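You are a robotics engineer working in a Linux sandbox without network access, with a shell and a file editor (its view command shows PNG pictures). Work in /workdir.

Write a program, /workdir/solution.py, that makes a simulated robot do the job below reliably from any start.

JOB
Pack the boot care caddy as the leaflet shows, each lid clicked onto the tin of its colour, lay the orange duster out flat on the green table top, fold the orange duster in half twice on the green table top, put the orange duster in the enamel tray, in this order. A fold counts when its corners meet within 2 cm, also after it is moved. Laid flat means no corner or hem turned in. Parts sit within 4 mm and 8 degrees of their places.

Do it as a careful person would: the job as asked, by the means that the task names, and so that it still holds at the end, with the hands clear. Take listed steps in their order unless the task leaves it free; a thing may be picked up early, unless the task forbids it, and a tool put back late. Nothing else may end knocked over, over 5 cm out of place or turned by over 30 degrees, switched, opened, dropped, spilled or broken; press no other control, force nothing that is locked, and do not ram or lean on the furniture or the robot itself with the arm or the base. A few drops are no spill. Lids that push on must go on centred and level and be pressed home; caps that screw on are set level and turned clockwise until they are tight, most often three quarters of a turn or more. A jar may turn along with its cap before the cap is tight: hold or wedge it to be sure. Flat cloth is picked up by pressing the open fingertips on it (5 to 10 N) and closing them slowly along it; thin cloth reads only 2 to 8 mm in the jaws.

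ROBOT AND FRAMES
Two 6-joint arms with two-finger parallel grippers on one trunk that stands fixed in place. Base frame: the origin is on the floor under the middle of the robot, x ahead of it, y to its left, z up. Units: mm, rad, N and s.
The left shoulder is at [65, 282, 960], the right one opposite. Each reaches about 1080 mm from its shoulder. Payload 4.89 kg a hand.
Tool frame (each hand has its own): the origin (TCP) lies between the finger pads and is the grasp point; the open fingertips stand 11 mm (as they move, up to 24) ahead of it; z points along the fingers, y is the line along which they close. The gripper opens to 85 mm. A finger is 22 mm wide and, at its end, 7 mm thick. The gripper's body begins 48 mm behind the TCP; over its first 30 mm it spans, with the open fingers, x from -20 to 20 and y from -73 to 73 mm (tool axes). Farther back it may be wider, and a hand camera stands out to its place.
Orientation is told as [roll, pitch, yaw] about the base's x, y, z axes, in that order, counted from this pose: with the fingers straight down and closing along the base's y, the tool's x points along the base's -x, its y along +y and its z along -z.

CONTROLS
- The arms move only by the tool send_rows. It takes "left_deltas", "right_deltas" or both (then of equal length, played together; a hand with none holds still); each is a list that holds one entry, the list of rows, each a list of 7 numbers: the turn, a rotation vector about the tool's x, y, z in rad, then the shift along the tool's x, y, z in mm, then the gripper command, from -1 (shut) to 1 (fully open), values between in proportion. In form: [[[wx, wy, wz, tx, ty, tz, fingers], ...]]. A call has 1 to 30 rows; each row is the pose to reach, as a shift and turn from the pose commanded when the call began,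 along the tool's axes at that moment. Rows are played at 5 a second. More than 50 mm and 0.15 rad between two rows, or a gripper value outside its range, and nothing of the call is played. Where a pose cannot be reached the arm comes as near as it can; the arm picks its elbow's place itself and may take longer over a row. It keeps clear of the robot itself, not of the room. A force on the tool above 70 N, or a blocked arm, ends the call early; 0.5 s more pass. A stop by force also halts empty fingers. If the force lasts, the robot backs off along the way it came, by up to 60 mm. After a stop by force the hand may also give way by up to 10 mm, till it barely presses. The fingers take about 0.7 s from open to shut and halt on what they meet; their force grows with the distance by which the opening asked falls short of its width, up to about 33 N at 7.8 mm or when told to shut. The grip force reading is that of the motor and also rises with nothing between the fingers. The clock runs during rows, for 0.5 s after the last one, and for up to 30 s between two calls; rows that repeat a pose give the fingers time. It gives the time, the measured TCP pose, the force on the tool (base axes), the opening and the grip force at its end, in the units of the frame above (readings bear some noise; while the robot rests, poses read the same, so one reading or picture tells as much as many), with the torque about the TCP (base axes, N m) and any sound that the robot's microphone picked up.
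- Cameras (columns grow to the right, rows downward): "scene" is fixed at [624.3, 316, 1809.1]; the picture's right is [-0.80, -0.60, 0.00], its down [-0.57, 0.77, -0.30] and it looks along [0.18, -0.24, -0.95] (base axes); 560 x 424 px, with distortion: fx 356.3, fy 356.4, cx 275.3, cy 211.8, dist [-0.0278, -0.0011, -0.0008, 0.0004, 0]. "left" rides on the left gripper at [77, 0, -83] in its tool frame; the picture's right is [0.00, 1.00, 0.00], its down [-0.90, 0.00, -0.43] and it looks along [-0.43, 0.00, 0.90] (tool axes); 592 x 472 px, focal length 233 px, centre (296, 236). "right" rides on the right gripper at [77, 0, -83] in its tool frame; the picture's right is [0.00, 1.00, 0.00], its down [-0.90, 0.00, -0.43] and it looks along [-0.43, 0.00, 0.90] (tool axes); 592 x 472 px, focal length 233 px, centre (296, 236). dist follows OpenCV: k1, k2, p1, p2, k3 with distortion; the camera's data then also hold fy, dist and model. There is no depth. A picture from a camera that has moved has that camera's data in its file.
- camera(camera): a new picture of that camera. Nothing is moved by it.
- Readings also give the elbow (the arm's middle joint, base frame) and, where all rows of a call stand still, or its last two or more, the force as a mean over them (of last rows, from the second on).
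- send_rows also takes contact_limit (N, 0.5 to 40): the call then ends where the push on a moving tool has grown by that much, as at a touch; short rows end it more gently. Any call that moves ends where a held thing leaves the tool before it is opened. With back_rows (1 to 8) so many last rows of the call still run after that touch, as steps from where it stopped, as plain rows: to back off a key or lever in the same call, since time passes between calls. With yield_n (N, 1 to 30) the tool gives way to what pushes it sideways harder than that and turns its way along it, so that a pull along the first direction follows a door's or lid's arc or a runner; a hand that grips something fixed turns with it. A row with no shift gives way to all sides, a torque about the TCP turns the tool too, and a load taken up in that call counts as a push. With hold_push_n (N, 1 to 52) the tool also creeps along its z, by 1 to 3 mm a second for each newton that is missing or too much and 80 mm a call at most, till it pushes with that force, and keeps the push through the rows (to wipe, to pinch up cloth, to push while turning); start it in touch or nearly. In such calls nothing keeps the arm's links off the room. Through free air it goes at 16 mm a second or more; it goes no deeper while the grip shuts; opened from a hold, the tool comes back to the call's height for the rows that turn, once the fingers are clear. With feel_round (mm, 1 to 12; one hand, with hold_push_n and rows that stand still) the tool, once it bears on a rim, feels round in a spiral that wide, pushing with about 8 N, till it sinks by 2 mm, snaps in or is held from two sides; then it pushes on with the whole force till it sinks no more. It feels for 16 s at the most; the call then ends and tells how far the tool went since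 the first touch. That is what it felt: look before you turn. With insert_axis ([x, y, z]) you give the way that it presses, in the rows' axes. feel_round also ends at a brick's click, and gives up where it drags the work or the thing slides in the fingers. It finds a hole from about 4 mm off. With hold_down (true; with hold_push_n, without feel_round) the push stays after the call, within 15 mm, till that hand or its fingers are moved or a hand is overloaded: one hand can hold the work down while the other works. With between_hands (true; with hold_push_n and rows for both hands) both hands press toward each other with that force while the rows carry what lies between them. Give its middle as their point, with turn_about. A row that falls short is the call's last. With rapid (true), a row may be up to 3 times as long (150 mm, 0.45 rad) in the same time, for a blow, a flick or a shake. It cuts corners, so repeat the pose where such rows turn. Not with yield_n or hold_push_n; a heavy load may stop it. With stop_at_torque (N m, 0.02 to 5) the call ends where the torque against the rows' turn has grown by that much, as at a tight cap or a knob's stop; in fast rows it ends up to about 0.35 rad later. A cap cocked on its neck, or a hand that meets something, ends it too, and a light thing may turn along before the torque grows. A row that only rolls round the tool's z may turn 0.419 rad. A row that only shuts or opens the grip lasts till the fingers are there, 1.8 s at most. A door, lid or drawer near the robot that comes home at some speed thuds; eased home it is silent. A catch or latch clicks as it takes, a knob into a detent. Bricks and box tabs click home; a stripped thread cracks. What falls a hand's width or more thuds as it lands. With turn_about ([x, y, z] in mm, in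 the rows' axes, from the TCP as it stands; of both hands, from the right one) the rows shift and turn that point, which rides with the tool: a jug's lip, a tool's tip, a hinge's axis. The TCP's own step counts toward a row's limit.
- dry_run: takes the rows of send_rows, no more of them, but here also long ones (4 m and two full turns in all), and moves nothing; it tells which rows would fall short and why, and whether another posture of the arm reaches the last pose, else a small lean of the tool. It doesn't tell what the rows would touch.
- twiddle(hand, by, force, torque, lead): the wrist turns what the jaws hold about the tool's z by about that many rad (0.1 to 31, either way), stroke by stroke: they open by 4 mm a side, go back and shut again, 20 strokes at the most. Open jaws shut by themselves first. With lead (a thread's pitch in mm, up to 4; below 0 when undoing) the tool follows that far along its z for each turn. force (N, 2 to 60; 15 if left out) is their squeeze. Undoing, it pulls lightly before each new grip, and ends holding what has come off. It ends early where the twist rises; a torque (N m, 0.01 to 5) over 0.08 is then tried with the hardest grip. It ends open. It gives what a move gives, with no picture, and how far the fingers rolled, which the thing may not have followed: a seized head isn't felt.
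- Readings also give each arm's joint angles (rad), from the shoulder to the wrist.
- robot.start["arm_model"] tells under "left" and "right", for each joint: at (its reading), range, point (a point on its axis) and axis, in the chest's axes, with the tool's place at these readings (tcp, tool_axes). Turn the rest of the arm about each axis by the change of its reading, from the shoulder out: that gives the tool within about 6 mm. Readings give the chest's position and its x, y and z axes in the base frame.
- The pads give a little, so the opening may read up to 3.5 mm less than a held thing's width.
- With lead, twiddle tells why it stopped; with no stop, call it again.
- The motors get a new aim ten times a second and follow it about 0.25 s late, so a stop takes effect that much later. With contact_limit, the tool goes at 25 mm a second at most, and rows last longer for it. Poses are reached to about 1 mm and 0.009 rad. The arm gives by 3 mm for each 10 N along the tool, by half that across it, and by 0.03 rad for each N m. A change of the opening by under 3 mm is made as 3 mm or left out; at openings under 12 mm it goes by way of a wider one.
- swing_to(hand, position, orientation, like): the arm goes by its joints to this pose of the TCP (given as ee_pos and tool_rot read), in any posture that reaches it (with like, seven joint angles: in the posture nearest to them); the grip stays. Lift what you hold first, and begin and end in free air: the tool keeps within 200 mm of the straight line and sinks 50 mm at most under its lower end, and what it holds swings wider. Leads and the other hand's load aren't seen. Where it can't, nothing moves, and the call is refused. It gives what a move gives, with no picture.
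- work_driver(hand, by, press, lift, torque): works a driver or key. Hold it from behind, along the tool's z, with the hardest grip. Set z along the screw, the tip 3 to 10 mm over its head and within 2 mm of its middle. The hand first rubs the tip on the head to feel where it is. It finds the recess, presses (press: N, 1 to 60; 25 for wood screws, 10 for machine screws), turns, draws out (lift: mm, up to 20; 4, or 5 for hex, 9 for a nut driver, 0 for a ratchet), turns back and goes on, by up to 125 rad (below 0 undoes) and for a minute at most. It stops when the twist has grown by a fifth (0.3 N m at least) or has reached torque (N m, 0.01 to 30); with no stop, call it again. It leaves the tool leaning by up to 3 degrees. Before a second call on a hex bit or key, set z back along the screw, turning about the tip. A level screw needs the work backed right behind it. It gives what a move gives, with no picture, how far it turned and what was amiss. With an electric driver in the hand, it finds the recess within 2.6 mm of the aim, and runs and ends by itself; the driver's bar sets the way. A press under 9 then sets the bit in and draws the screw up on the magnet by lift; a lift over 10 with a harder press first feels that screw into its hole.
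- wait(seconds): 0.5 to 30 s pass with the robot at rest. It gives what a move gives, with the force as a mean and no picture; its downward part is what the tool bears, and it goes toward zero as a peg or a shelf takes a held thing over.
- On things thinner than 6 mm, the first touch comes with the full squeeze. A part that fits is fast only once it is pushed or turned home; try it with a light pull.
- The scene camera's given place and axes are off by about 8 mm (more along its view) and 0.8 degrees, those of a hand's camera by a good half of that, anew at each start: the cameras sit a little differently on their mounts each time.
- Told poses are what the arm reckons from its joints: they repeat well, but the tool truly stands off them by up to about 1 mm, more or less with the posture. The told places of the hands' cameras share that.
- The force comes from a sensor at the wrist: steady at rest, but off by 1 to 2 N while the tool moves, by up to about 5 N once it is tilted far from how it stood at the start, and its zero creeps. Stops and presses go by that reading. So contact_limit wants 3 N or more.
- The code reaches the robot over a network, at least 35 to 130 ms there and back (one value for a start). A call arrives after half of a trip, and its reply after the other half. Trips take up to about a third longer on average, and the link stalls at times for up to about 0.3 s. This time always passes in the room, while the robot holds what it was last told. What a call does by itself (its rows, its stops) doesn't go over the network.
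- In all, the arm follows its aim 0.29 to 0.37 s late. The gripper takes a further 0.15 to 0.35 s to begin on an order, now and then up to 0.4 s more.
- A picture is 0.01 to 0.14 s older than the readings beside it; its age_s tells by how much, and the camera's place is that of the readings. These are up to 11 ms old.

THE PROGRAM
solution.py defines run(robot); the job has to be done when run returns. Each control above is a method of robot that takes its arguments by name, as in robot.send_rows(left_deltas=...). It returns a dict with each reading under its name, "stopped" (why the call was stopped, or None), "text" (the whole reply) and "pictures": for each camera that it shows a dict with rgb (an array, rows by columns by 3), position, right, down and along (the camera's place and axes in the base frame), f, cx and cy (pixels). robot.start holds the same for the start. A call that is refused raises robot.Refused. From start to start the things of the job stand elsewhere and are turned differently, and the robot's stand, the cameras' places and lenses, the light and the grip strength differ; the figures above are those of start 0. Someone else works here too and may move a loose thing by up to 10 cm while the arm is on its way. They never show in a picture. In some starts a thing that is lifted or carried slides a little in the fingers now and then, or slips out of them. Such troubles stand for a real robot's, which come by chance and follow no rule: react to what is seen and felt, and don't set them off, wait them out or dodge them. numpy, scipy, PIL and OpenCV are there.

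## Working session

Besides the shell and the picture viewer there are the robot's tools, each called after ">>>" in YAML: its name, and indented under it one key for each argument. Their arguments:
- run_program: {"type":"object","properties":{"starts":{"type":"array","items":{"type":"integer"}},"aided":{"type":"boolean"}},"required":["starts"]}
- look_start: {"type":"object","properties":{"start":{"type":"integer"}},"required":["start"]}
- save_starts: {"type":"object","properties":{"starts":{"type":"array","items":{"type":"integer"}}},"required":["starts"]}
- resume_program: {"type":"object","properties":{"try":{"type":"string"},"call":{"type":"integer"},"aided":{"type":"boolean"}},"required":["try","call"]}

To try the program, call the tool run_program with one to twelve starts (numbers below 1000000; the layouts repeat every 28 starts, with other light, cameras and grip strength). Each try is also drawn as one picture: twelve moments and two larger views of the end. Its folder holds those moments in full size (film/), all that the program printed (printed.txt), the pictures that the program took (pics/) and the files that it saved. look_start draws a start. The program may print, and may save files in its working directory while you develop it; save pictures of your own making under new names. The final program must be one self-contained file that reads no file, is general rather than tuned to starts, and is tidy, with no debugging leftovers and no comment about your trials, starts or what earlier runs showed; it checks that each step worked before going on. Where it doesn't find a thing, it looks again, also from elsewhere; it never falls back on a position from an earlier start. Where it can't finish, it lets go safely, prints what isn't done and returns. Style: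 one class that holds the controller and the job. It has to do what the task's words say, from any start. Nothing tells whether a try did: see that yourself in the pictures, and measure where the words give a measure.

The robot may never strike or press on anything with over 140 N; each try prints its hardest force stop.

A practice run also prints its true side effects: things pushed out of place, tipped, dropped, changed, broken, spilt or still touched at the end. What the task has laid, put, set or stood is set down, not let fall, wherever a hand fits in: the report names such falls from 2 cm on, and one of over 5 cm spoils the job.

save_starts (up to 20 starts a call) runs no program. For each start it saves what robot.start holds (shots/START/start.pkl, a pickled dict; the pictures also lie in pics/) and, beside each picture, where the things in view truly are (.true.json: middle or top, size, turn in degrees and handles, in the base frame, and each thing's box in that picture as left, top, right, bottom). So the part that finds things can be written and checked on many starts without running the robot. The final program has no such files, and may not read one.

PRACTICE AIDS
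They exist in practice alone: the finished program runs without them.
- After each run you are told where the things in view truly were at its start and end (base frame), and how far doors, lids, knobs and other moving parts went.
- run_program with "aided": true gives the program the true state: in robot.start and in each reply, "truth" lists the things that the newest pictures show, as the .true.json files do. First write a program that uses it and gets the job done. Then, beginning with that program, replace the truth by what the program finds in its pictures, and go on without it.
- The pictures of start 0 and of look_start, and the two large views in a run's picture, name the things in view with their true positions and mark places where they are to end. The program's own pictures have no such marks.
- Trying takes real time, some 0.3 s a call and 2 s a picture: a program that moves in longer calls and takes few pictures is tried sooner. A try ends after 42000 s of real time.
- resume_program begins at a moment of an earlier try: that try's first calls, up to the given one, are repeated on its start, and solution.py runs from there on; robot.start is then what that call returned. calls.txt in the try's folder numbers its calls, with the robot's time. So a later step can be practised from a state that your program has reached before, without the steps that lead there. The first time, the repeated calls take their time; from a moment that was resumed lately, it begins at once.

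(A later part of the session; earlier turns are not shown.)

```bash
cd /workdir; sed -n 232,285p src/f_cloth.py; sed -n 520,745p src/f_cloth.py
```

```text
        edges = self.table.low[1] * ahead + np.arange(-900, 900, 4)[:, None] * aside
        room = self.leeway(edges[:, None] + patch((35, SHEET + 7), (-half, half)) @ (ahead, aside))[0]
        cost = 0.5 * np.maximum(30 - room, 0) + 3 * np.maximum(10 - room, 0)
        for (hand, side), along in itertools.product(SIDE.items(), (0, 270)):
            far = np.linalg.norm(edges + along * ahead + side * 120 * aside - self.shoulder(hand)[:2], axis=-1)
            cost += np.maximum(abs(far - 620) - 180, 0) ** 2 / 1200
        edge, room = edges[cost.argmin()], room[cost.argmin()]
        centre = edge + (half + np.clip(room + 4, 1, 7)) * ahead
        self.bench = SimpleNamespace(edge=edge, centre=centre, ahead=ahead, aside=aside,
                                     facing=snap(heading(centre), heading(ahead)))
        self.P('bench', edge, cost.min(), room)  #DBG
        return room

    def prepare_bench(self):
        """Finds the tray and the duster, and clears a place to work."""
        self.park(self.packer)
        views = [self.look("scene")]
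        views.append(self.see_tray(views))
        self.duster = self.spot_duster(views)
        self.park(OTHER[self.packer])
        if self.choose_bench() < 14:
            self.make_room()
            self.choose_bench()

    # ---------------------------------------------------------------- handling cloth

    def tip(self, hand):
        """Where a hand's fingertips are when they are shut."""
        position, axes = self.pose(hand)
        return position + fingertip(0) * axes[:, 2]

    def leaned(self, hand, tip, axes):
        """The tool's pose with its shut fingertips at a place, leaning outward as far as the arm needs."""
        outward = np.cross(unit((tip - self.shoulder(hand)) * (1, 1, 0)), UP)
        lean, change = 0.0, 1.2
        for _ in range(10):
            tool = turn(lean * outward) @ axes
            pose = tip - fingertip(0) * tool[:, 2], tool
            short = self.posture(hand, pose)[0] > 806
            if not short and lean == 0:
                break
            change /= 2
            lean += change if short else -change
        return pose

    def sweep(self, *stations, step=35.0, opening=None, settle=0, **options):
        """Leads the fingertips of one hand or both through stations: {hand: (place, yaw, lean)}."""
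        now = {}
        for hand in stations[0]:
            lean, yaw = split(self.pose(hand)[1])
            place, goal = stations[0][hand][:2]
            likely = self.posture(hand, self.pose(hand))[2] - self.posture(hand, (place, tool_axes(goal)))[2]
            now[hand] = self.tip(hand), goal - likely - wrap(goal - yaw - likely), lean
        dense = {hand: [] for hand in now}

    def give_way(self, hand, place):
        """Leans a pinching hand so that the other one has room over a place."""
        tip, yaw = self.tip(hand), split(self.pose(hand)[1])[1]

        def worth(lean):
            pose = self.leaned(hand, tip, turn(lean) @ tool_axes(yaw))
            gap = min(self.gap({hand: pose, OTHER[hand]: self.leaned(OTHER[hand], at(place, TABLE + height), DOWNWARD)})
                      for height in (0, 135))
            free = self.room(pose, 0, self.things) > 5 and self.gap({hand: pose}) > 15
            return free, min(gap, 110) - 20 * np.linalg.norm(lean)

        lean = max((pointing(angle, size) for angle in np.arange(8) * np.pi / 4 for size in (0, 0.25, 0.5)), key=worth)
        self.P('give way', lean * 10, worth(lean), worth(0 * lean))  #DBG
        self.sweep({hand: (tip, yaw, lean)})

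    def pinch_trailing(self, hand, expected, drags, swing):
        """With the other hand still holding, finds the corner that trails farthest behind the places from which
        the duster was dragged, and pinches it: lightly at first, for one layer, then harder and the other way across.
        Tells whether it did: a duster that already lies well open is left alone."""
        self.give_way(OTHER[hand], expected)
        seen = self.silhouette(self.look_at(hand, at(expected, TABLE), 300, opening=85), expected)
        self.dbg_cloth(seen)  #DBG
        if seen is None:
            raise RuntimeError("the duster's corner is not to be seen")
        if seen.area > 0.62 * SHEET ** 2:
            return False
        lags = np.linalg.norm(seen.rim[:, None] - drags, axis=-1)
        corner = self.corner(seen.rim, np.argmax(lags.sum(1) + 3 * np.minimum(lags[:, 0], 150)))
        if np.linalg.norm(corner.tip - expected) > 50:
            self.give_way(OTHER[hand], corner.tip + 40 * corner.inward)
        for twist, opening, force in ((0, 40, 3.5), (0, 48, 6.0), (np.pi / 2, 48, 6.0), (0, 72, 6.0)):
            if self.pinch(hand, corner.tip + (18 + opening / 2) * corner.inward, corner.inward, opening,
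                          0.0 if twist else 0.5, swing, twist, force):
                return True
        raise RuntimeError("the duster's corner was not caught")

    def take_hem(self, seen, attempt):
        """Gets two neighbouring corners of the heaped duster into the hands, unless it opens out on the way.
        Dragged from any point, it trails a corner; dragged from that corner and that point, it trails the next.
        This goes on while a hand holds several layers."""
        older = self.lift_heap(seen, attempt)
        end, direction = self.site(patch((-340, -200), (-50, 50)), patch((-440, 30), (-100, 100)),
                                   {older: [(0, 0), (-400, 0)], OTHER[older]: [(-280, 0)]}, SIDE[older] * 1.3)
        self.carry({older: (at(end - 420 * direction, TABLE + 390), self.inward(older))}, settle=2)
        self.trail(end, direction, 350)
        if not self.pinch_trailing(OTHER[older], end - 280 * direction, [end], 0.0):
            return False
        for lap in range(4):
            side = SIDE[older]
            direction = self.bench.facing - (0.6 if lap else 0.4) * side
            end = self.bench.centre + 80 * toward(direction)
            self.hang(end - 315 * toward(direction), 285, direction + np.pi / 2, {})
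            self.trail(end, toward(direction), 245)
            drags = [self.tip(OTHER[older])[:2], self.tip(older)[:2]]
            self.let_go([older])
            if not self.pinch_trailing(older, drags[0] - 230 * toward(direction - 0.5 * side), drags, -0.5 * side):
                return False
            older = OTHER[older]
            if self.width(older) < 2.9 and self.width(OTHER[older]) < (2.9 if lap < 2 else 3.7):
                break
        return True

    def spread(self):
        """Stretches the duster between two neighbouring corners and lays it out toward the robot."""
        forward, leftward = toward(self.bench.facing), toward(self.bench.facing + np.pi / 2)
        place, length = self.bench.centre + 118 * forward, SHEET - 50
        self.hang(place, length + 45, heading(leftward), {hand: heading(-side * leftward) for hand, side in SIDE.items()})
        self.carry({hand: (at(place + side * 115 * leftward, TABLE + length + 45), self.inward(hand))
                    for hand, side in SIDE.items()}, contact_limit=4)
        self.dbg2('taut')  #DBG
        self.lay(place, forward, [(0, length + 12), (-90, length - 45), (-220, 22)], slack=6)
        self.let_go(list(SIDE))
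        self.duster = self.bench.centre

    # ---------------------------------------------------------------- smoothing the duster

    def frame(self, seen):
        """The rectangle round the outline that is square to its straight stretches: its axes nearest to the bench's,
        its sides and how much of it the duster fills."""
        chords = heading((np.roll(seen.rim, -15, 0) - np.roll(seen.rim, 15, 0)).T)
        yaws = heading(self.bench.ahead) + np.radians(np.arange(-45, 45, 0.5))
        yaw = yaws[np.exp(12 * np.cos(4 * (chords - yaws[:, None]))).sum(1).argmax()]
        axes = spin(yaw)[:2, :2]
        low, high = (seen.rim @ axes).min(0), (seen.rim @ axes).max(0)
        depth, width = high - low
        return SimpleNamespace(yaw=yaw, ahead=axes[:, 0], aside=axes[:, 1], centre=axes @ (low + high) / 2,
                               depth=depth, width=width, fill=seen.area / depth / width)

    @staticmethod
    def tips(seen, yaw):
        """The outermost points along the diagonals of a duster that lies square to a heading, counter-clockwise
        from the one to the right of that heading, and whether the outline is pointed there."""
        tips, pointed = [], []
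        for angle in yaw + np.arange(-1, 6, 2) * np.pi / 4:
            out, beside = (seen.rim @ spin(angle)[:2, :2]).T
            tips.append(seen.rim[out.argmax()])
            pointed.append(np.ptp(beside[out > out.max() - 5]) < 31)
        return np.array(tips), pointed

    def hem(self, seen, facing):
        """The side of the duster that faces this way: its ends, whether it lies open from corner to corner, how much
        it lacks, where the duster's middle would be without that lack, and how likely it is turned over on top."""
        axes = spin(facing)[:2, :2]
        low, high = np.percentile(seen.rim @ axes, (7, 93), axis=0)
        points = np.linspace((low[0] + SHEET, low[1]), (low[0] + SHEET, high[1]), 25) @ axes.T
        lack = np.array([max(-depth_in(seen.rim, point), 0) for point in points])
        places = self.grid(seen.centre, 200, 2)
        out, along = np.moveaxis(places @ axes, -1, 0)
        depth = np.interp(along, (points @ axes)[:, 1], lack)
        inside = cv2.fillPoly(np.zeros(out.shape, np.uint8), [((seen.rim - places[0, 0])[:, ::-1] / 2).astype(np.int32)], 1)
        band = ndimage.binary_erosion(inside, iterations=5) & (depth > 0.3 * lack.max()) & (low[0] + SHEET - out < 2 * depth + 25)
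        shading = ndimage.gaussian_gradient_magnitude(self.plan_view(seen.view, places, TABLE + 2)[0][..., 2], 0.7) / 2
        tips, pointed = self.tips(seen, facing)
        length = np.linalg.norm(tips[0] - tips[1])
        return SimpleNamespace(facing=facing, ends=tips[:2], length=length, open=all(pointed[:2]) and length > 0.9 * SHEET,
                               flaw=np.ptp(lack) + lack.mean(), middle=points.mean(0) - SHEET / 2 * toward(facing),
                               on_top=ramp(np.percentile(np.append(shading[band], 0), 96), 0.025, 0.05))

    @staticmethod
    def on_cloth(seen, place):
        """A place, drawn toward the duster's middle until it lies well within the outline."""
        return next((spot for spot in np.linspace(place, seen.centre, 30) if depth_in(seen.rim, spot) > 22), seen.centre)

    @staticmethod
    def slack(seen, places):
        """How far two hands that press on the open duster may draw apart before it is taut between them."""
        row = heading(places["left"] - places["right"])
        along, beside = ((seen.rim - places["right"]) @ spin(row)[:2, :2]).T
        width = np.ptp(along[abs(beside) < 5])
        return np.clip(SHEET + 2 - width, 0, 25) if width > 0.6 * SHEET else 0.0

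    def turn_round(self, seen, middle, swing, force=5.0):
        """Turns the duster about a middle where it has room for that, and takes that middle to the bench's."""
        bench = self.bench
        spots = bench.centre + patch((-66, 0), (-90, 90)) @ (bench.ahead, bench.aside)
        swept = np.concatenate([(seen.rim[::10] - middle) @ spin(-share * swing)[:2, :2] for share in np.linspace(0, 1, 9)])
        bare, clear = self.leeway(spots[:, None] + swept)
        row = toward(bench.facing + np.pi / 2 - swing / 2)
        places = {hand: self.on_cloth(seen, seen.centre + side * 105 * row) for hand, side in SIDE.items()}
        nearest = min((place - middle) @ spin(-share * swing)[:2, :2] @ bench.ahead for place in places.values() for share in (0, 1))
        spot = spots[np.argmin(np.maximum(12 - clear, 0) + 0.05 * np.maximum(-bare, 0)
                               + 0.1 * np.linalg.norm(spots - bench.centre, axis=1)
                               + 5 * np.maximum(18 - nearest - (spots - bench.edge) @ bench.ahead, 0))]
        self.P('detour', spot - bench.centre)  #DBG
        self.glide(places, middle, [(spot, 0.0), (spot, swing), (bench.centre, swing)], force)
        self.tried = [(facing + swing, method) for facing, method in self.tried]

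    def draw_in(self, seen, frame, hem, wiping=False):
        """Slides the duster to the middle of the bench by its far side."""
        edge, ahead = self.bench.edge, self.bench.ahead
        places = {hand: self.on_cloth(seen, hem.middle + 85 * frame.ahead + side * (frame.width / 2 - 40) * frame.aside)
                  for hand, side in SIDE.items()}
        swing = wrap(heading(ahead) - frame.yaw)
        out = edge + (25 - min((place - hem.middle) @ frame.ahead for place in places.values())) * ahead
        self.glide(places, hem.middle, [(out, swing)] * 2 * wiping + [(self.bench.centre, swing)], apart=self.slack(seen, places))

    def wipe(self, seen, frame, hem):
        """Slides most of the duster out over the table's edge and back, which unrolls what is tucked under it."""
        self.draw_in(seen, frame, hem, wiping=True)

    def turn_over(self, seen, frame, hem):
        """Lets the duster hang out from the ends of its near side and drags it back over the table's edge,
        upside down, which unrolls what was turned over on top."""
        bench, row, middle = self.bench, hem.ends[0] - hem.ends[1], hem.ends.mean(0)
        places = {hand: self.on_cloth(seen, middle + 60 * frame.ahead + side * 0.37 * row) for hand, side in SIDE.items()}
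        self.glide(places, middle, [(bench.edge - 26 * bench.ahead, wrap(heading(bench.aside) - heading(row)))],
                   apart=self.slack(seen, places) * hem.open)
        self.duster = bench.centre - 40 * bench.ahead
        places, toes = self.raise_hem(self.see_duster(), 1, 6)
        self.lead(places, toes, (-38, 60, 0.1), (10, 28, 0), (185, 16, 0), (236, 12, -0.35), step=22, settle=1)
        self.dbg_peek(toes, 'flipped')  #DBG
        self.pinched.clear()
        self.lead(places, toes, (238, 12, -0.35), opening=14, settle=3)
        self.lead(places, toes, (262, 14, -0.2), (274, 40, 0), step=9)
        self.lead(places, toes, (240, 140, 0), opening=60)

    def was_tried(self, facing, method):
        return any(method == used and abs(wrap(facing - faced)) < 0.8 for faced, used in self.tried)

    def remedies(self, seen):
        """The ways of working on the duster's flaws that have not been tried since it last grew:
        their promise, the side to turn to the robot, and the method."""
        hems = [self.hem(seen, facing) for facing in self.frame(seen).yaw + np.arange(4) * np.pi / 2]
        for index, hem in enumerate(hems):
            self.P(' side', round(np.degrees(wrap(hem.facing))), round(hem.flaw, 1), round(hem.on_top, 1), round(hem.length), hem.open)  #DBG
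            if hem.flaw > 5 and not self.was_tried(hem.facing, self.wipe):
                yield hem.flaw * (1 - 0.4 * hem.on_top) * (0.3 if hem.open else 1), hem, self.wipe
            if hem.length > 0.65 * SHEET and sum(method == self.turn_over for _, method in self.tried) < 3:
                flaw = max(share * hems[index - step].flaw * (0.6 + 0.6 * hems[index - step].on_top)
                           for step, share in ((1, 0.7), (2, 1), (3, 0.7)))
                yield flaw * (1 if hem.open else 0.3 * (hem.length / SHEET) ** 4), hem, self.turn_over

    def smooth(self, seen):
        """Applies the most promising remedy; tells whether one was left."""
        near = heading(-self.bench.ahead)
        if seen.area > self.largest + 0.015 * SHEET ** 2:
            self.largest, self.tried = seen.area, self.tried[-1:]
        ways = list(self.remedies(seen))
        if not ways:
            return False
        _, hem, method = max(ways, key=lambda way: way[0] / (1 + 0.3 * abs(wrap(near - way[1].facing))))
        self.tried = [way for way in self.tried if method == self.wipe or way[1] == method] + [(hem.facing, method)]
        for _ in range(3):
            swing = wrap(near - hem.facing)
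            middle = hem.middle if method == self.wipe else self.hem(seen, hem.facing + np.pi).middle
            self.P('SMOOTH', method.__name__, round(np.degrees(wrap(hem.facing))), 'swing', round(np.degrees(swing)), self.bench.centre - hem.middle)  #DBG
            if abs(swing) < 0.35 and np.linalg.norm(self.bench.centre - middle) < 90:
                method(seen, self.frame(seen), hem)
                break
            swing = np.clip(swing, -1.7, 1.7)
            self.turn_round(seen, middle, swing)
            seen = self.see_duster()
            if self.lies_flat(seen):
                break
            hem = self.hem(seen, snap(hem.facing + swing, self.frame(seen).yaw))
        return True

    def lies_flat(self, seen):
        """Tells whether the duster shows its full size and four pointed corners."""
        tips, pointed = self.tips(seen, self.frame(seen).yaw)
        side, diagonal = (np.linalg.norm(tips - np.roll(tips, step, 0), axis=1).min() for step in (1, 2))
        return all(pointed) and seen.area > 0.95 * SHEET ** 2 and side > 0.93 * SHEET and diagonal > 1.333 * SHEET

    def tauten(self, seen):
        """Draws the pleats out of the shortest hem of a duster whose corners all lie open; tells whether it did."""
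```

```bash
cd /workdir; sed -n 745,1030p src/f_cloth.py
```

```text
        """Draws the pleats out of the shortest hem of a duster whose corners all lie open; tells whether it did."""
        tips, pointed = self.tips(seen, self.frame(seen).yaw)
        ends = min(zip(tips, np.roll(tips, 1, 0)), key=lambda ends: np.linalg.norm(ends[0] - ends[1]))
        spots = sorted((end + 50 * unit(seen.centre - end) for end in ends), key=heading)
        places, middle = dict(zip(("right", "left"), spots)), np.mean(spots, 0)
        facing = heading(middle - seen.centre)
        if (not all(pointed) or seen.area < 0.93 * SHEET ** 2 or self.was_tried(facing, self.tauten)
                or min((spots - self.bench.edge) @ self.bench.ahead) < 20):
            return False
        self.tried.append((facing, self.tauten))
        self.P('SMOOTH', 'tauten', round(np.degrees(facing)), 'swing', round(self.slack(seen, places)))  #DBG
        self.glide(places, middle, [(middle, 0.0)], 4.0, self.slack(seen, places) + 3)
        self.duster = seen.centre
        return True

    def square_up(self, seen):
        frame = self.frame(seen)
        self.turn_round(seen, frame.centre, wrap(heading(self.bench.ahead) - frame.yaw))

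    def flatten(self, seen):
        frame, heaped = self.frame(seen), seen.area < (0.38 if len(self.tried) < 2 else 0.56) * SHEET ** 2
        if self.lies_flat(seen):
            self.square_up(seen)
        elif not heaped and self.misses < 3 and np.sum((seen.rim - self.bench.edge) @ self.bench.ahead < 0) > 120:
            self.draw_in(seen, frame, self.hem(seen, frame.yaw + np.pi))
        elif heaped or not (self.tauten(seen) or self.smooth(seen)):
            self.largest, self.tried = 0.0, []
            if self.take_hem(seen, next(self.lifts)):
                self.spread()

    # ---------------------------------------------------------------- folding

    def present(self, seen, length, jut):
        """Slides the duster, which is about so long, until its near side juts out evenly over the table's edge.
        Gives how it is seen then, and its length."""
        bench, frame = self.bench, self.frame(seen)
        length = max(np.ptp(np.percentile(seen.rim @ frame.ahead, (5, 95))), length - 3)
        goal = bench.edge + (length / 2 - jut - 5 * (self.misses % 3)) * bench.ahead
        for _ in range(4):
            frame = self.frame(seen)
            middle = frame.centre + frame.ahead * (np.percentile((seen.rim - frame.centre) @ frame.ahead, 95) - length / 2)
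            swing = wrap(heading(bench.ahead) - frame.yaw)
            self.P('present', length, goal - middle, np.degrees(swing))  #DBG
            if abs((goal - middle) @ bench.ahead) + abs(swing) * frame.width / 2 < 6 and abs((goal - middle) @ bench.aside) < 40:
                return seen, length
            places = {hand: middle + (60 - length / 2) * frame.ahead + side * max(0.37 * frame.width, 52) * frame.aside
                      for hand, side in SIDE.items()}
            self.glide(places, middle, [(goal, swing)], 5.0 if frame.width > 200 else 10.0, self.slack(seen, places))
            seen = self.see_duster()
        raise RuntimeError("the duster does not slide into place")

    @staticmethod
    def jaw(hand, direction, lean, toe):
        """The yaw and lean of a hand that leans toward a heading with one finger over the other,
        toed in by an angle and with its camera on the outer side."""
        yaw = direction - SIDE[hand] * np.pi / 2
        tilt, turned = split(turn(pointing(direction, lean)) @ tool_axes(yaw, toe))
        return yaw + wrap(turned - yaw), tilt

    def clasp(self, seen, toes, layers, most):
        """Takes the jutting corners by their faces. The lower finger scoops the hem up,
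        the upper one comes down to leave a slit, and both stroke outward to uncurl loose corners
        before they shut on so many layers, or up to a most. Gives the places of the fingertips."""
        edge, ahead, aside = self.bench.edge, self.bench.ahead, self.bench.aside
        along, across = ((seen.rim - edge) @ np.transpose([ahead, aside])).T
        across = across[(along > 0) & (along < 25)]
        places = {hand: edge - (3.5 + 10 * abs(toe)) * ahead + SIDE[hand] * ((SIDE[hand] * across).max() - INSET) * aside
                  for hand, toe in toes.items()}
        strokes = {hand: SIDE[hand] * aside * (layers == 1 or hand == self.tray_hand()) for hand in toes}
        leans, stroke, slit = dict.fromkeys(toes, 1.25), 44, 4 + 3 * layers

        def station(out, height, opening, inward):
            stances = {}
            for hand, toe in toes.items():
                yaw, tilt = self.jaw(hand, heading(ahead), leans[hand], toe)
                axes = turn(tilt) @ tool_axes(yaw)
                middle = axes @ (0, opening / 2 * np.sign(axes[2, 1]), fingertip(0) - fingertip(opening))
                stances[hand] = at(places[hand] - out * ahead - inward * strokes[hand], TABLE + height) + middle, yaw, tilt
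            return stances

        def lowest():
            return {hand: self.leaned(hand, tip, turn(tilt) @ tool_axes(yaw))
                    for hand, (tip, yaw, tilt) in station(42, -40, 64, stroke).items()}

        for hand in toes:
            while leans[hand] > 0.9 and not self.reaches(hand, lowest()[hand]):
                leans[hand] -= 0.05
        while stroke and self.gap(lowest()) < 16:
            stroke -= 4
        self.P('clasp', places, leans, stroke)  #DBG
        self.sweep(station(42, 80, 64, stroke), step=45, opening=64)
        self.sweep(station(42, -40, 64, stroke), station(12, -40, 64, stroke), settle=1)
        self.sweep(*(station(*spot, 64, stroke) for spot in ((0, -38), (2, -22), (4, -10), (8, -1))), step=7, settle=1)
        self.dbg_peek(toes, 'scooped')  #DBG
        for opening in (48, 34, 20, slit):
            self.sweep(station(9, 0, opening, stroke), opening=opening, settle=1)
        self.sweep(station(2, 0, slit, stroke / 2), station(0, 0, slit, 0), step=6, settle=1)
        self.dbg_peek(toes, 'stroked')  #DBG
        self.sweep(station(0, 1, 0, 0), opening=0, settle=3)
        self.dbg2('clasped')  #DBG
        if not all(0.75 * layers < self.width(hand) < 1.1 * most + 2.2 for hand in toes):
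            self.sweep(station(0, 0, 26, 0), opening=26, settle=3)
            self.sweep(station(42, 0, 26, 0), station(42, 140, 26, 0), step=20)
            raise RuntimeError("the duster's corners were not caught")
        self.pinched = {hand: -SIDE[hand] * np.pi / 2 for hand in toes}
        return places

    def lead(self, places, toes, *course, **options):
        """Leads both clasping hands through a course of distances ahead of their places, heights and leans."""
        ahead = self.bench.ahead
        self.sweep(*[{hand: (at(places[hand] + along * ahead, TABLE + height), *self.jaw(hand, heading(ahead), lean, toe))
                      for hand, toe in toes.items()} for along, height, lean in course], **options)
        self.check_grip()

    def raise_hem(self, seen, layers, most):
        """Clasps both jutting corners and lifts them till the duster hangs before the table.
        Gives the places where it clasped, and how far the hands are toed in."""
        askew = wrap(heading(self.bench.edge) - heading(self.bench.ahead))
        toes = {hand: np.clip(0.25 - side * askew / 4, -0.1, 0.28 * layers) for hand, side in SIDE.items()}
        places = self.clasp(seen, toes, layers, most)
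        self.lead(places, toes, (5, 60, 0.9), (0, 150, 0.4), (-38, 304, 0.1), step=25, settle=2)
        return places, toes

    def fold(self, seen, layers):
        """Lifts the duster by its near corners, drapes it back on the table with the other two toward the robot,
        and lays the ones it holds on those."""
        ahead, aside = self.bench.ahead, self.bench.aside
        seen, length = self.present(seen, SHEET, 28)
        places, toes = self.raise_hem(seen, layers, layers)
        low = 12 + 8 * max(toes.values())
        self.lead(places, toes, (-38, 195, 0.1), (60, 168, 0), (222, 137, 0), step=22, settle=1)
        self.lead(places, toes, (187, 107, 0.3), (142, 66, 0.7), step=15, settle=2)
        shifts = []
        for hand, side in SIDE.items():
            below = self.silhouette(self.look(hand), places[hand], 5.0)
            self.dbg_cloth(below)  #DBG
            if below:
                taken = ((places[hand] @ aside + side * INSET) * aside
                         + (self.outermost(seen, side * aside + ahead) @ ahead - length) * ahead)
                shifts.append(self.outermost(below, side * aside - ahead) - taken)
        self.P('shifts', shifts)  #DBG
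        shifts = [shift for shift in shifts if np.linalg.norm(shift - 70 * ahead) < 45]
        if not shifts:
            raise RuntimeError("the duster's lower corners are not to be seen")
        row = places["left"] - places["right"]
        middle = places["right"] + row / 2 + np.mean(shifts, 0) - 4.5 * ahead
        row = np.linalg.norm(row) * unit(row + shifts[0] - shifts[-1])
        places = {hand: middle + side * row / 2 for hand, side in SIDE.items()}
        self.lead(places, toes, (10, 35, 0.9), (0, low, 1.0), step=12, settle=2)
        self.dbg_peek(toes, 'over')  #DBG
        self.pinched.clear()
        self.lead(places, toes, (0, low + 3, 1.0), opening=14, settle=3)
        self.lead(places, toes, (-34, low + 5, 1.0), step=9)
        self.lead(places, toes, (-40, 140, 0.6), opening=60)
        self.duster = middle + 50 * ahead

    def fold_first(self, seen):
        frame = self.frame(seen)
        if abs(wrap(heading(self.bench.ahead) - frame.yaw)) > 0.2 or np.linalg.norm(frame.centre - self.bench.centre) > 70:
            return self.square_up(seen)
        self.loose = heading(-self.bench.ahead)
        self.fold(seen, 1)

    def tray_hand(self):
        return min(SIDE, key=lambda hand: np.linalg.norm(self.things[TRAY][0] - self.shoulder(hand)))

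    def loose_side(self, frame):
        """The heading in which the loose hems of the duster face after its first fold."""
        return snap(self.loose, frame.yaw + np.pi / 2 * (frame.depth > frame.width), 2)

    def fold_second(self, seen):
        """Turns the folded duster's loose hems to the side of the hand that will stow it; once they are there, folds it."""
        frame = self.frame(seen)
        self.loose = self.loose_side(frame)
        swing = wrap(heading(SIDE[self.tray_hand()] * self.bench.aside) - self.loose)
        if abs(swing) < 0.2:
            return self.fold(seen, 2)
        self.turn_round(seen, frame.centre, swing, 8.0)
        self.loose += swing

    def stow(self, seen):
        """Lifts the folded duster by its four corners and lays it down along a diagonal of the tray."""
        self.see_tray([])
        seen, _ = self.present(seen, SHEET / 2, 31)
        hand, (tray, axes) = self.tray_hand(), self.things[TRAY]
        self.park(OTHER[hand])
        place = self.clasp(seen, {hand: 0.5}, 4, 4)[hand]
        diagonal = heading(self.bench.ahead - SIDE[hand] * self.bench.aside)

        def stations(origin, direction, *course):
            return [{hand: (at(origin + along * toward(direction), TABLE + height),
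                            *self.jaw(hand, direction, lean, -0.18))} for along, height, lean in course]

        def over_tray(direction, *course):
            """The duster hangs a little askew from the hand, so the hand's course is as much askew the other way."""
            return stations(tray[:2] + 11 * SIDE[hand] * toward(direction + np.pi / 2), direction + 0.11 * SIDE[hand], *course)

        def strain(direction):
            cost = abs(direction - diagonal)
            for station in over_tray(direction, (100, 225, 0), (-64, 45, 1.1)):
                tip, yaw, tilt = station[hand]
                tool = turn(tilt) @ tool_axes(yaw)
                reach, _, roll, _ = self.posture(hand, (tip - fingertip(0) * tool[:, 2], tool))
                cost += max(reach - 806, 0) / 60 + 9 * (abs(roll) > 2.95)
            return cost

        direction = min(diagonal + wrap(heading(axes[:, 0]) + np.arange(1, 8, 2) * np.pi / 4 - diagonal), key=strain)
        self.P('stow', np.degrees([diagonal, direction]), strain(direction))  #DBG
        self.sweep(*stations(place, diagonal, (10, 60, 0.8), (60, 150, 0.3), (80, 225, 0)),
                   *over_tray(direction, (100, 225, 0)), step=23, settle=3)
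        self.check_grip()
        self.dbg_peek([hand], 'hang')  #DBG
        self.sweep(*over_tray(direction, (112, 192, 0), (78, 180, 0.35), (23, 150, 0.8), (-32, 95, 1.1), (-64, 45, 1.1),
                              (-70, 27, 0.75), (-70, 18, 0.58)), step=15, settle=2)
        self.dbg_peek([hand], 'laid')  #DBG
        self.pinched.clear()
        self.grip(hand, 14, 4)
        self.sweep(*over_tray(direction, (-83, 27, 0.6), (-100, 54, 0.6)), step=9)
        self.sweep(*over_tray(direction, (-106, 140, 0.4)), opening=60)
        self.duster = tray[:2]

    def progress(self, seen, before):
        """How many of the duster's four steps are seen to be done, when so many were before the last move."""
        frame = self.frame(seen)
        short, long = sorted((frame.depth, frame.width))
        juts = ((seen.rim - self.bench.edge) @ self.bench.ahead).min() < -5
        outside = self.outside_tray(seen.rim)
        corners = self.corners(seen.rim)  #DBG
        self.P('frame', round(np.degrees(heading(frame.ahead)), 1), round(frame.depth), round(frame.width), 'area', round(seen.area / 900, 1), 'fill', round(frame.fill, 3), 'blunt', np.array([c.blunt for c in corners]), np.degrees([c.angle for c in corners]).round(), 'juts' * bool(juts), round(outside.max()))  #DBG
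        if self.lies_flat(seen) and not juts or before == 1 and seen.area > (0.87 if juts else 0.92) * SHEET ** 2:
            return 1
        if before and short < 158 and frame.fill > 0.9 and 275 < self.hem(seen, self.loose_side(frame)).length < 310:
            return 2
        if before > 1 and long < 180 and frame.fill > 0.85 and (outside.min() > 0 or outside.max() < 10):
            return 3 if outside.min() > 0 else 4
        return 0

    def put_down(self):
        """After a mishap, lays down on the bench whatever the hands still hold."""
        for hand in [hand for hand in self.pinched if self.width(hand) < 0.7]:
            self.let_go([hand])
            self.park(hand)
        if not self.pinched:
            return
        edge, ahead, aside = self.bench.edge, self.bench.ahead, self.bench.aside
        middle = np.mean([self.tip(hand) for hand in self.pinched], 0)
        height, self.duster = middle[2] - TABLE, middle[:2]
        try:
            if height > 30 or (middle[:2] - edge) @ ahead < 50:
                origin = edge + np.clip((middle[:2] - edge) @ aside, -100, 100) * aside
                self.lay(middle[:2], ahead, [(0, max(height, 70))])
                self.lay(origin, ahead, [(110, max(height, 70)), (190, 15)])
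                self.duster = self.bench.centre
        except RuntimeError:
            self.sweep({hand: (at(self.tip(hand), TABLE + 30), *split(self.pose(hand)[1])[::-1]) for hand in self.pinched},
                       contact_limit=5)
        finally:
            self.let_go(list(self.pinched))

    def finish_duster(self):
        """Takes the duster through its four steps, each time by what is seen; gives how many are done.
        Where a step keeps failing, it begins anew."""
        steps, done = (self.flatten, self.fold_first, self.fold_second, self.stow), 0
        for _ in range(ROUNDS):
            try:
                self.put_down()
                if self.bench is None:
                    self.prepare_bench()
                seen = self.see_duster()
                done = self.progress(seen, done if self.misses < 3 else 0)
                self.dbg_round(done)  #DBG
                if done == len(steps):
                    break
                steps[done](seen)
                self.misses = 0
            except (RuntimeError, self.robot.Refused) as trouble:
                self.P('TROUBLE', trouble, 0, [f.name for f in traceback.extract_tb(trouble.__traceback__)])  #DBG
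                self.misses += 1
                if self.misses > (8 if self.duster is not None else 1):
                    print("Giving up:", trouble)
                    break
        return done
```

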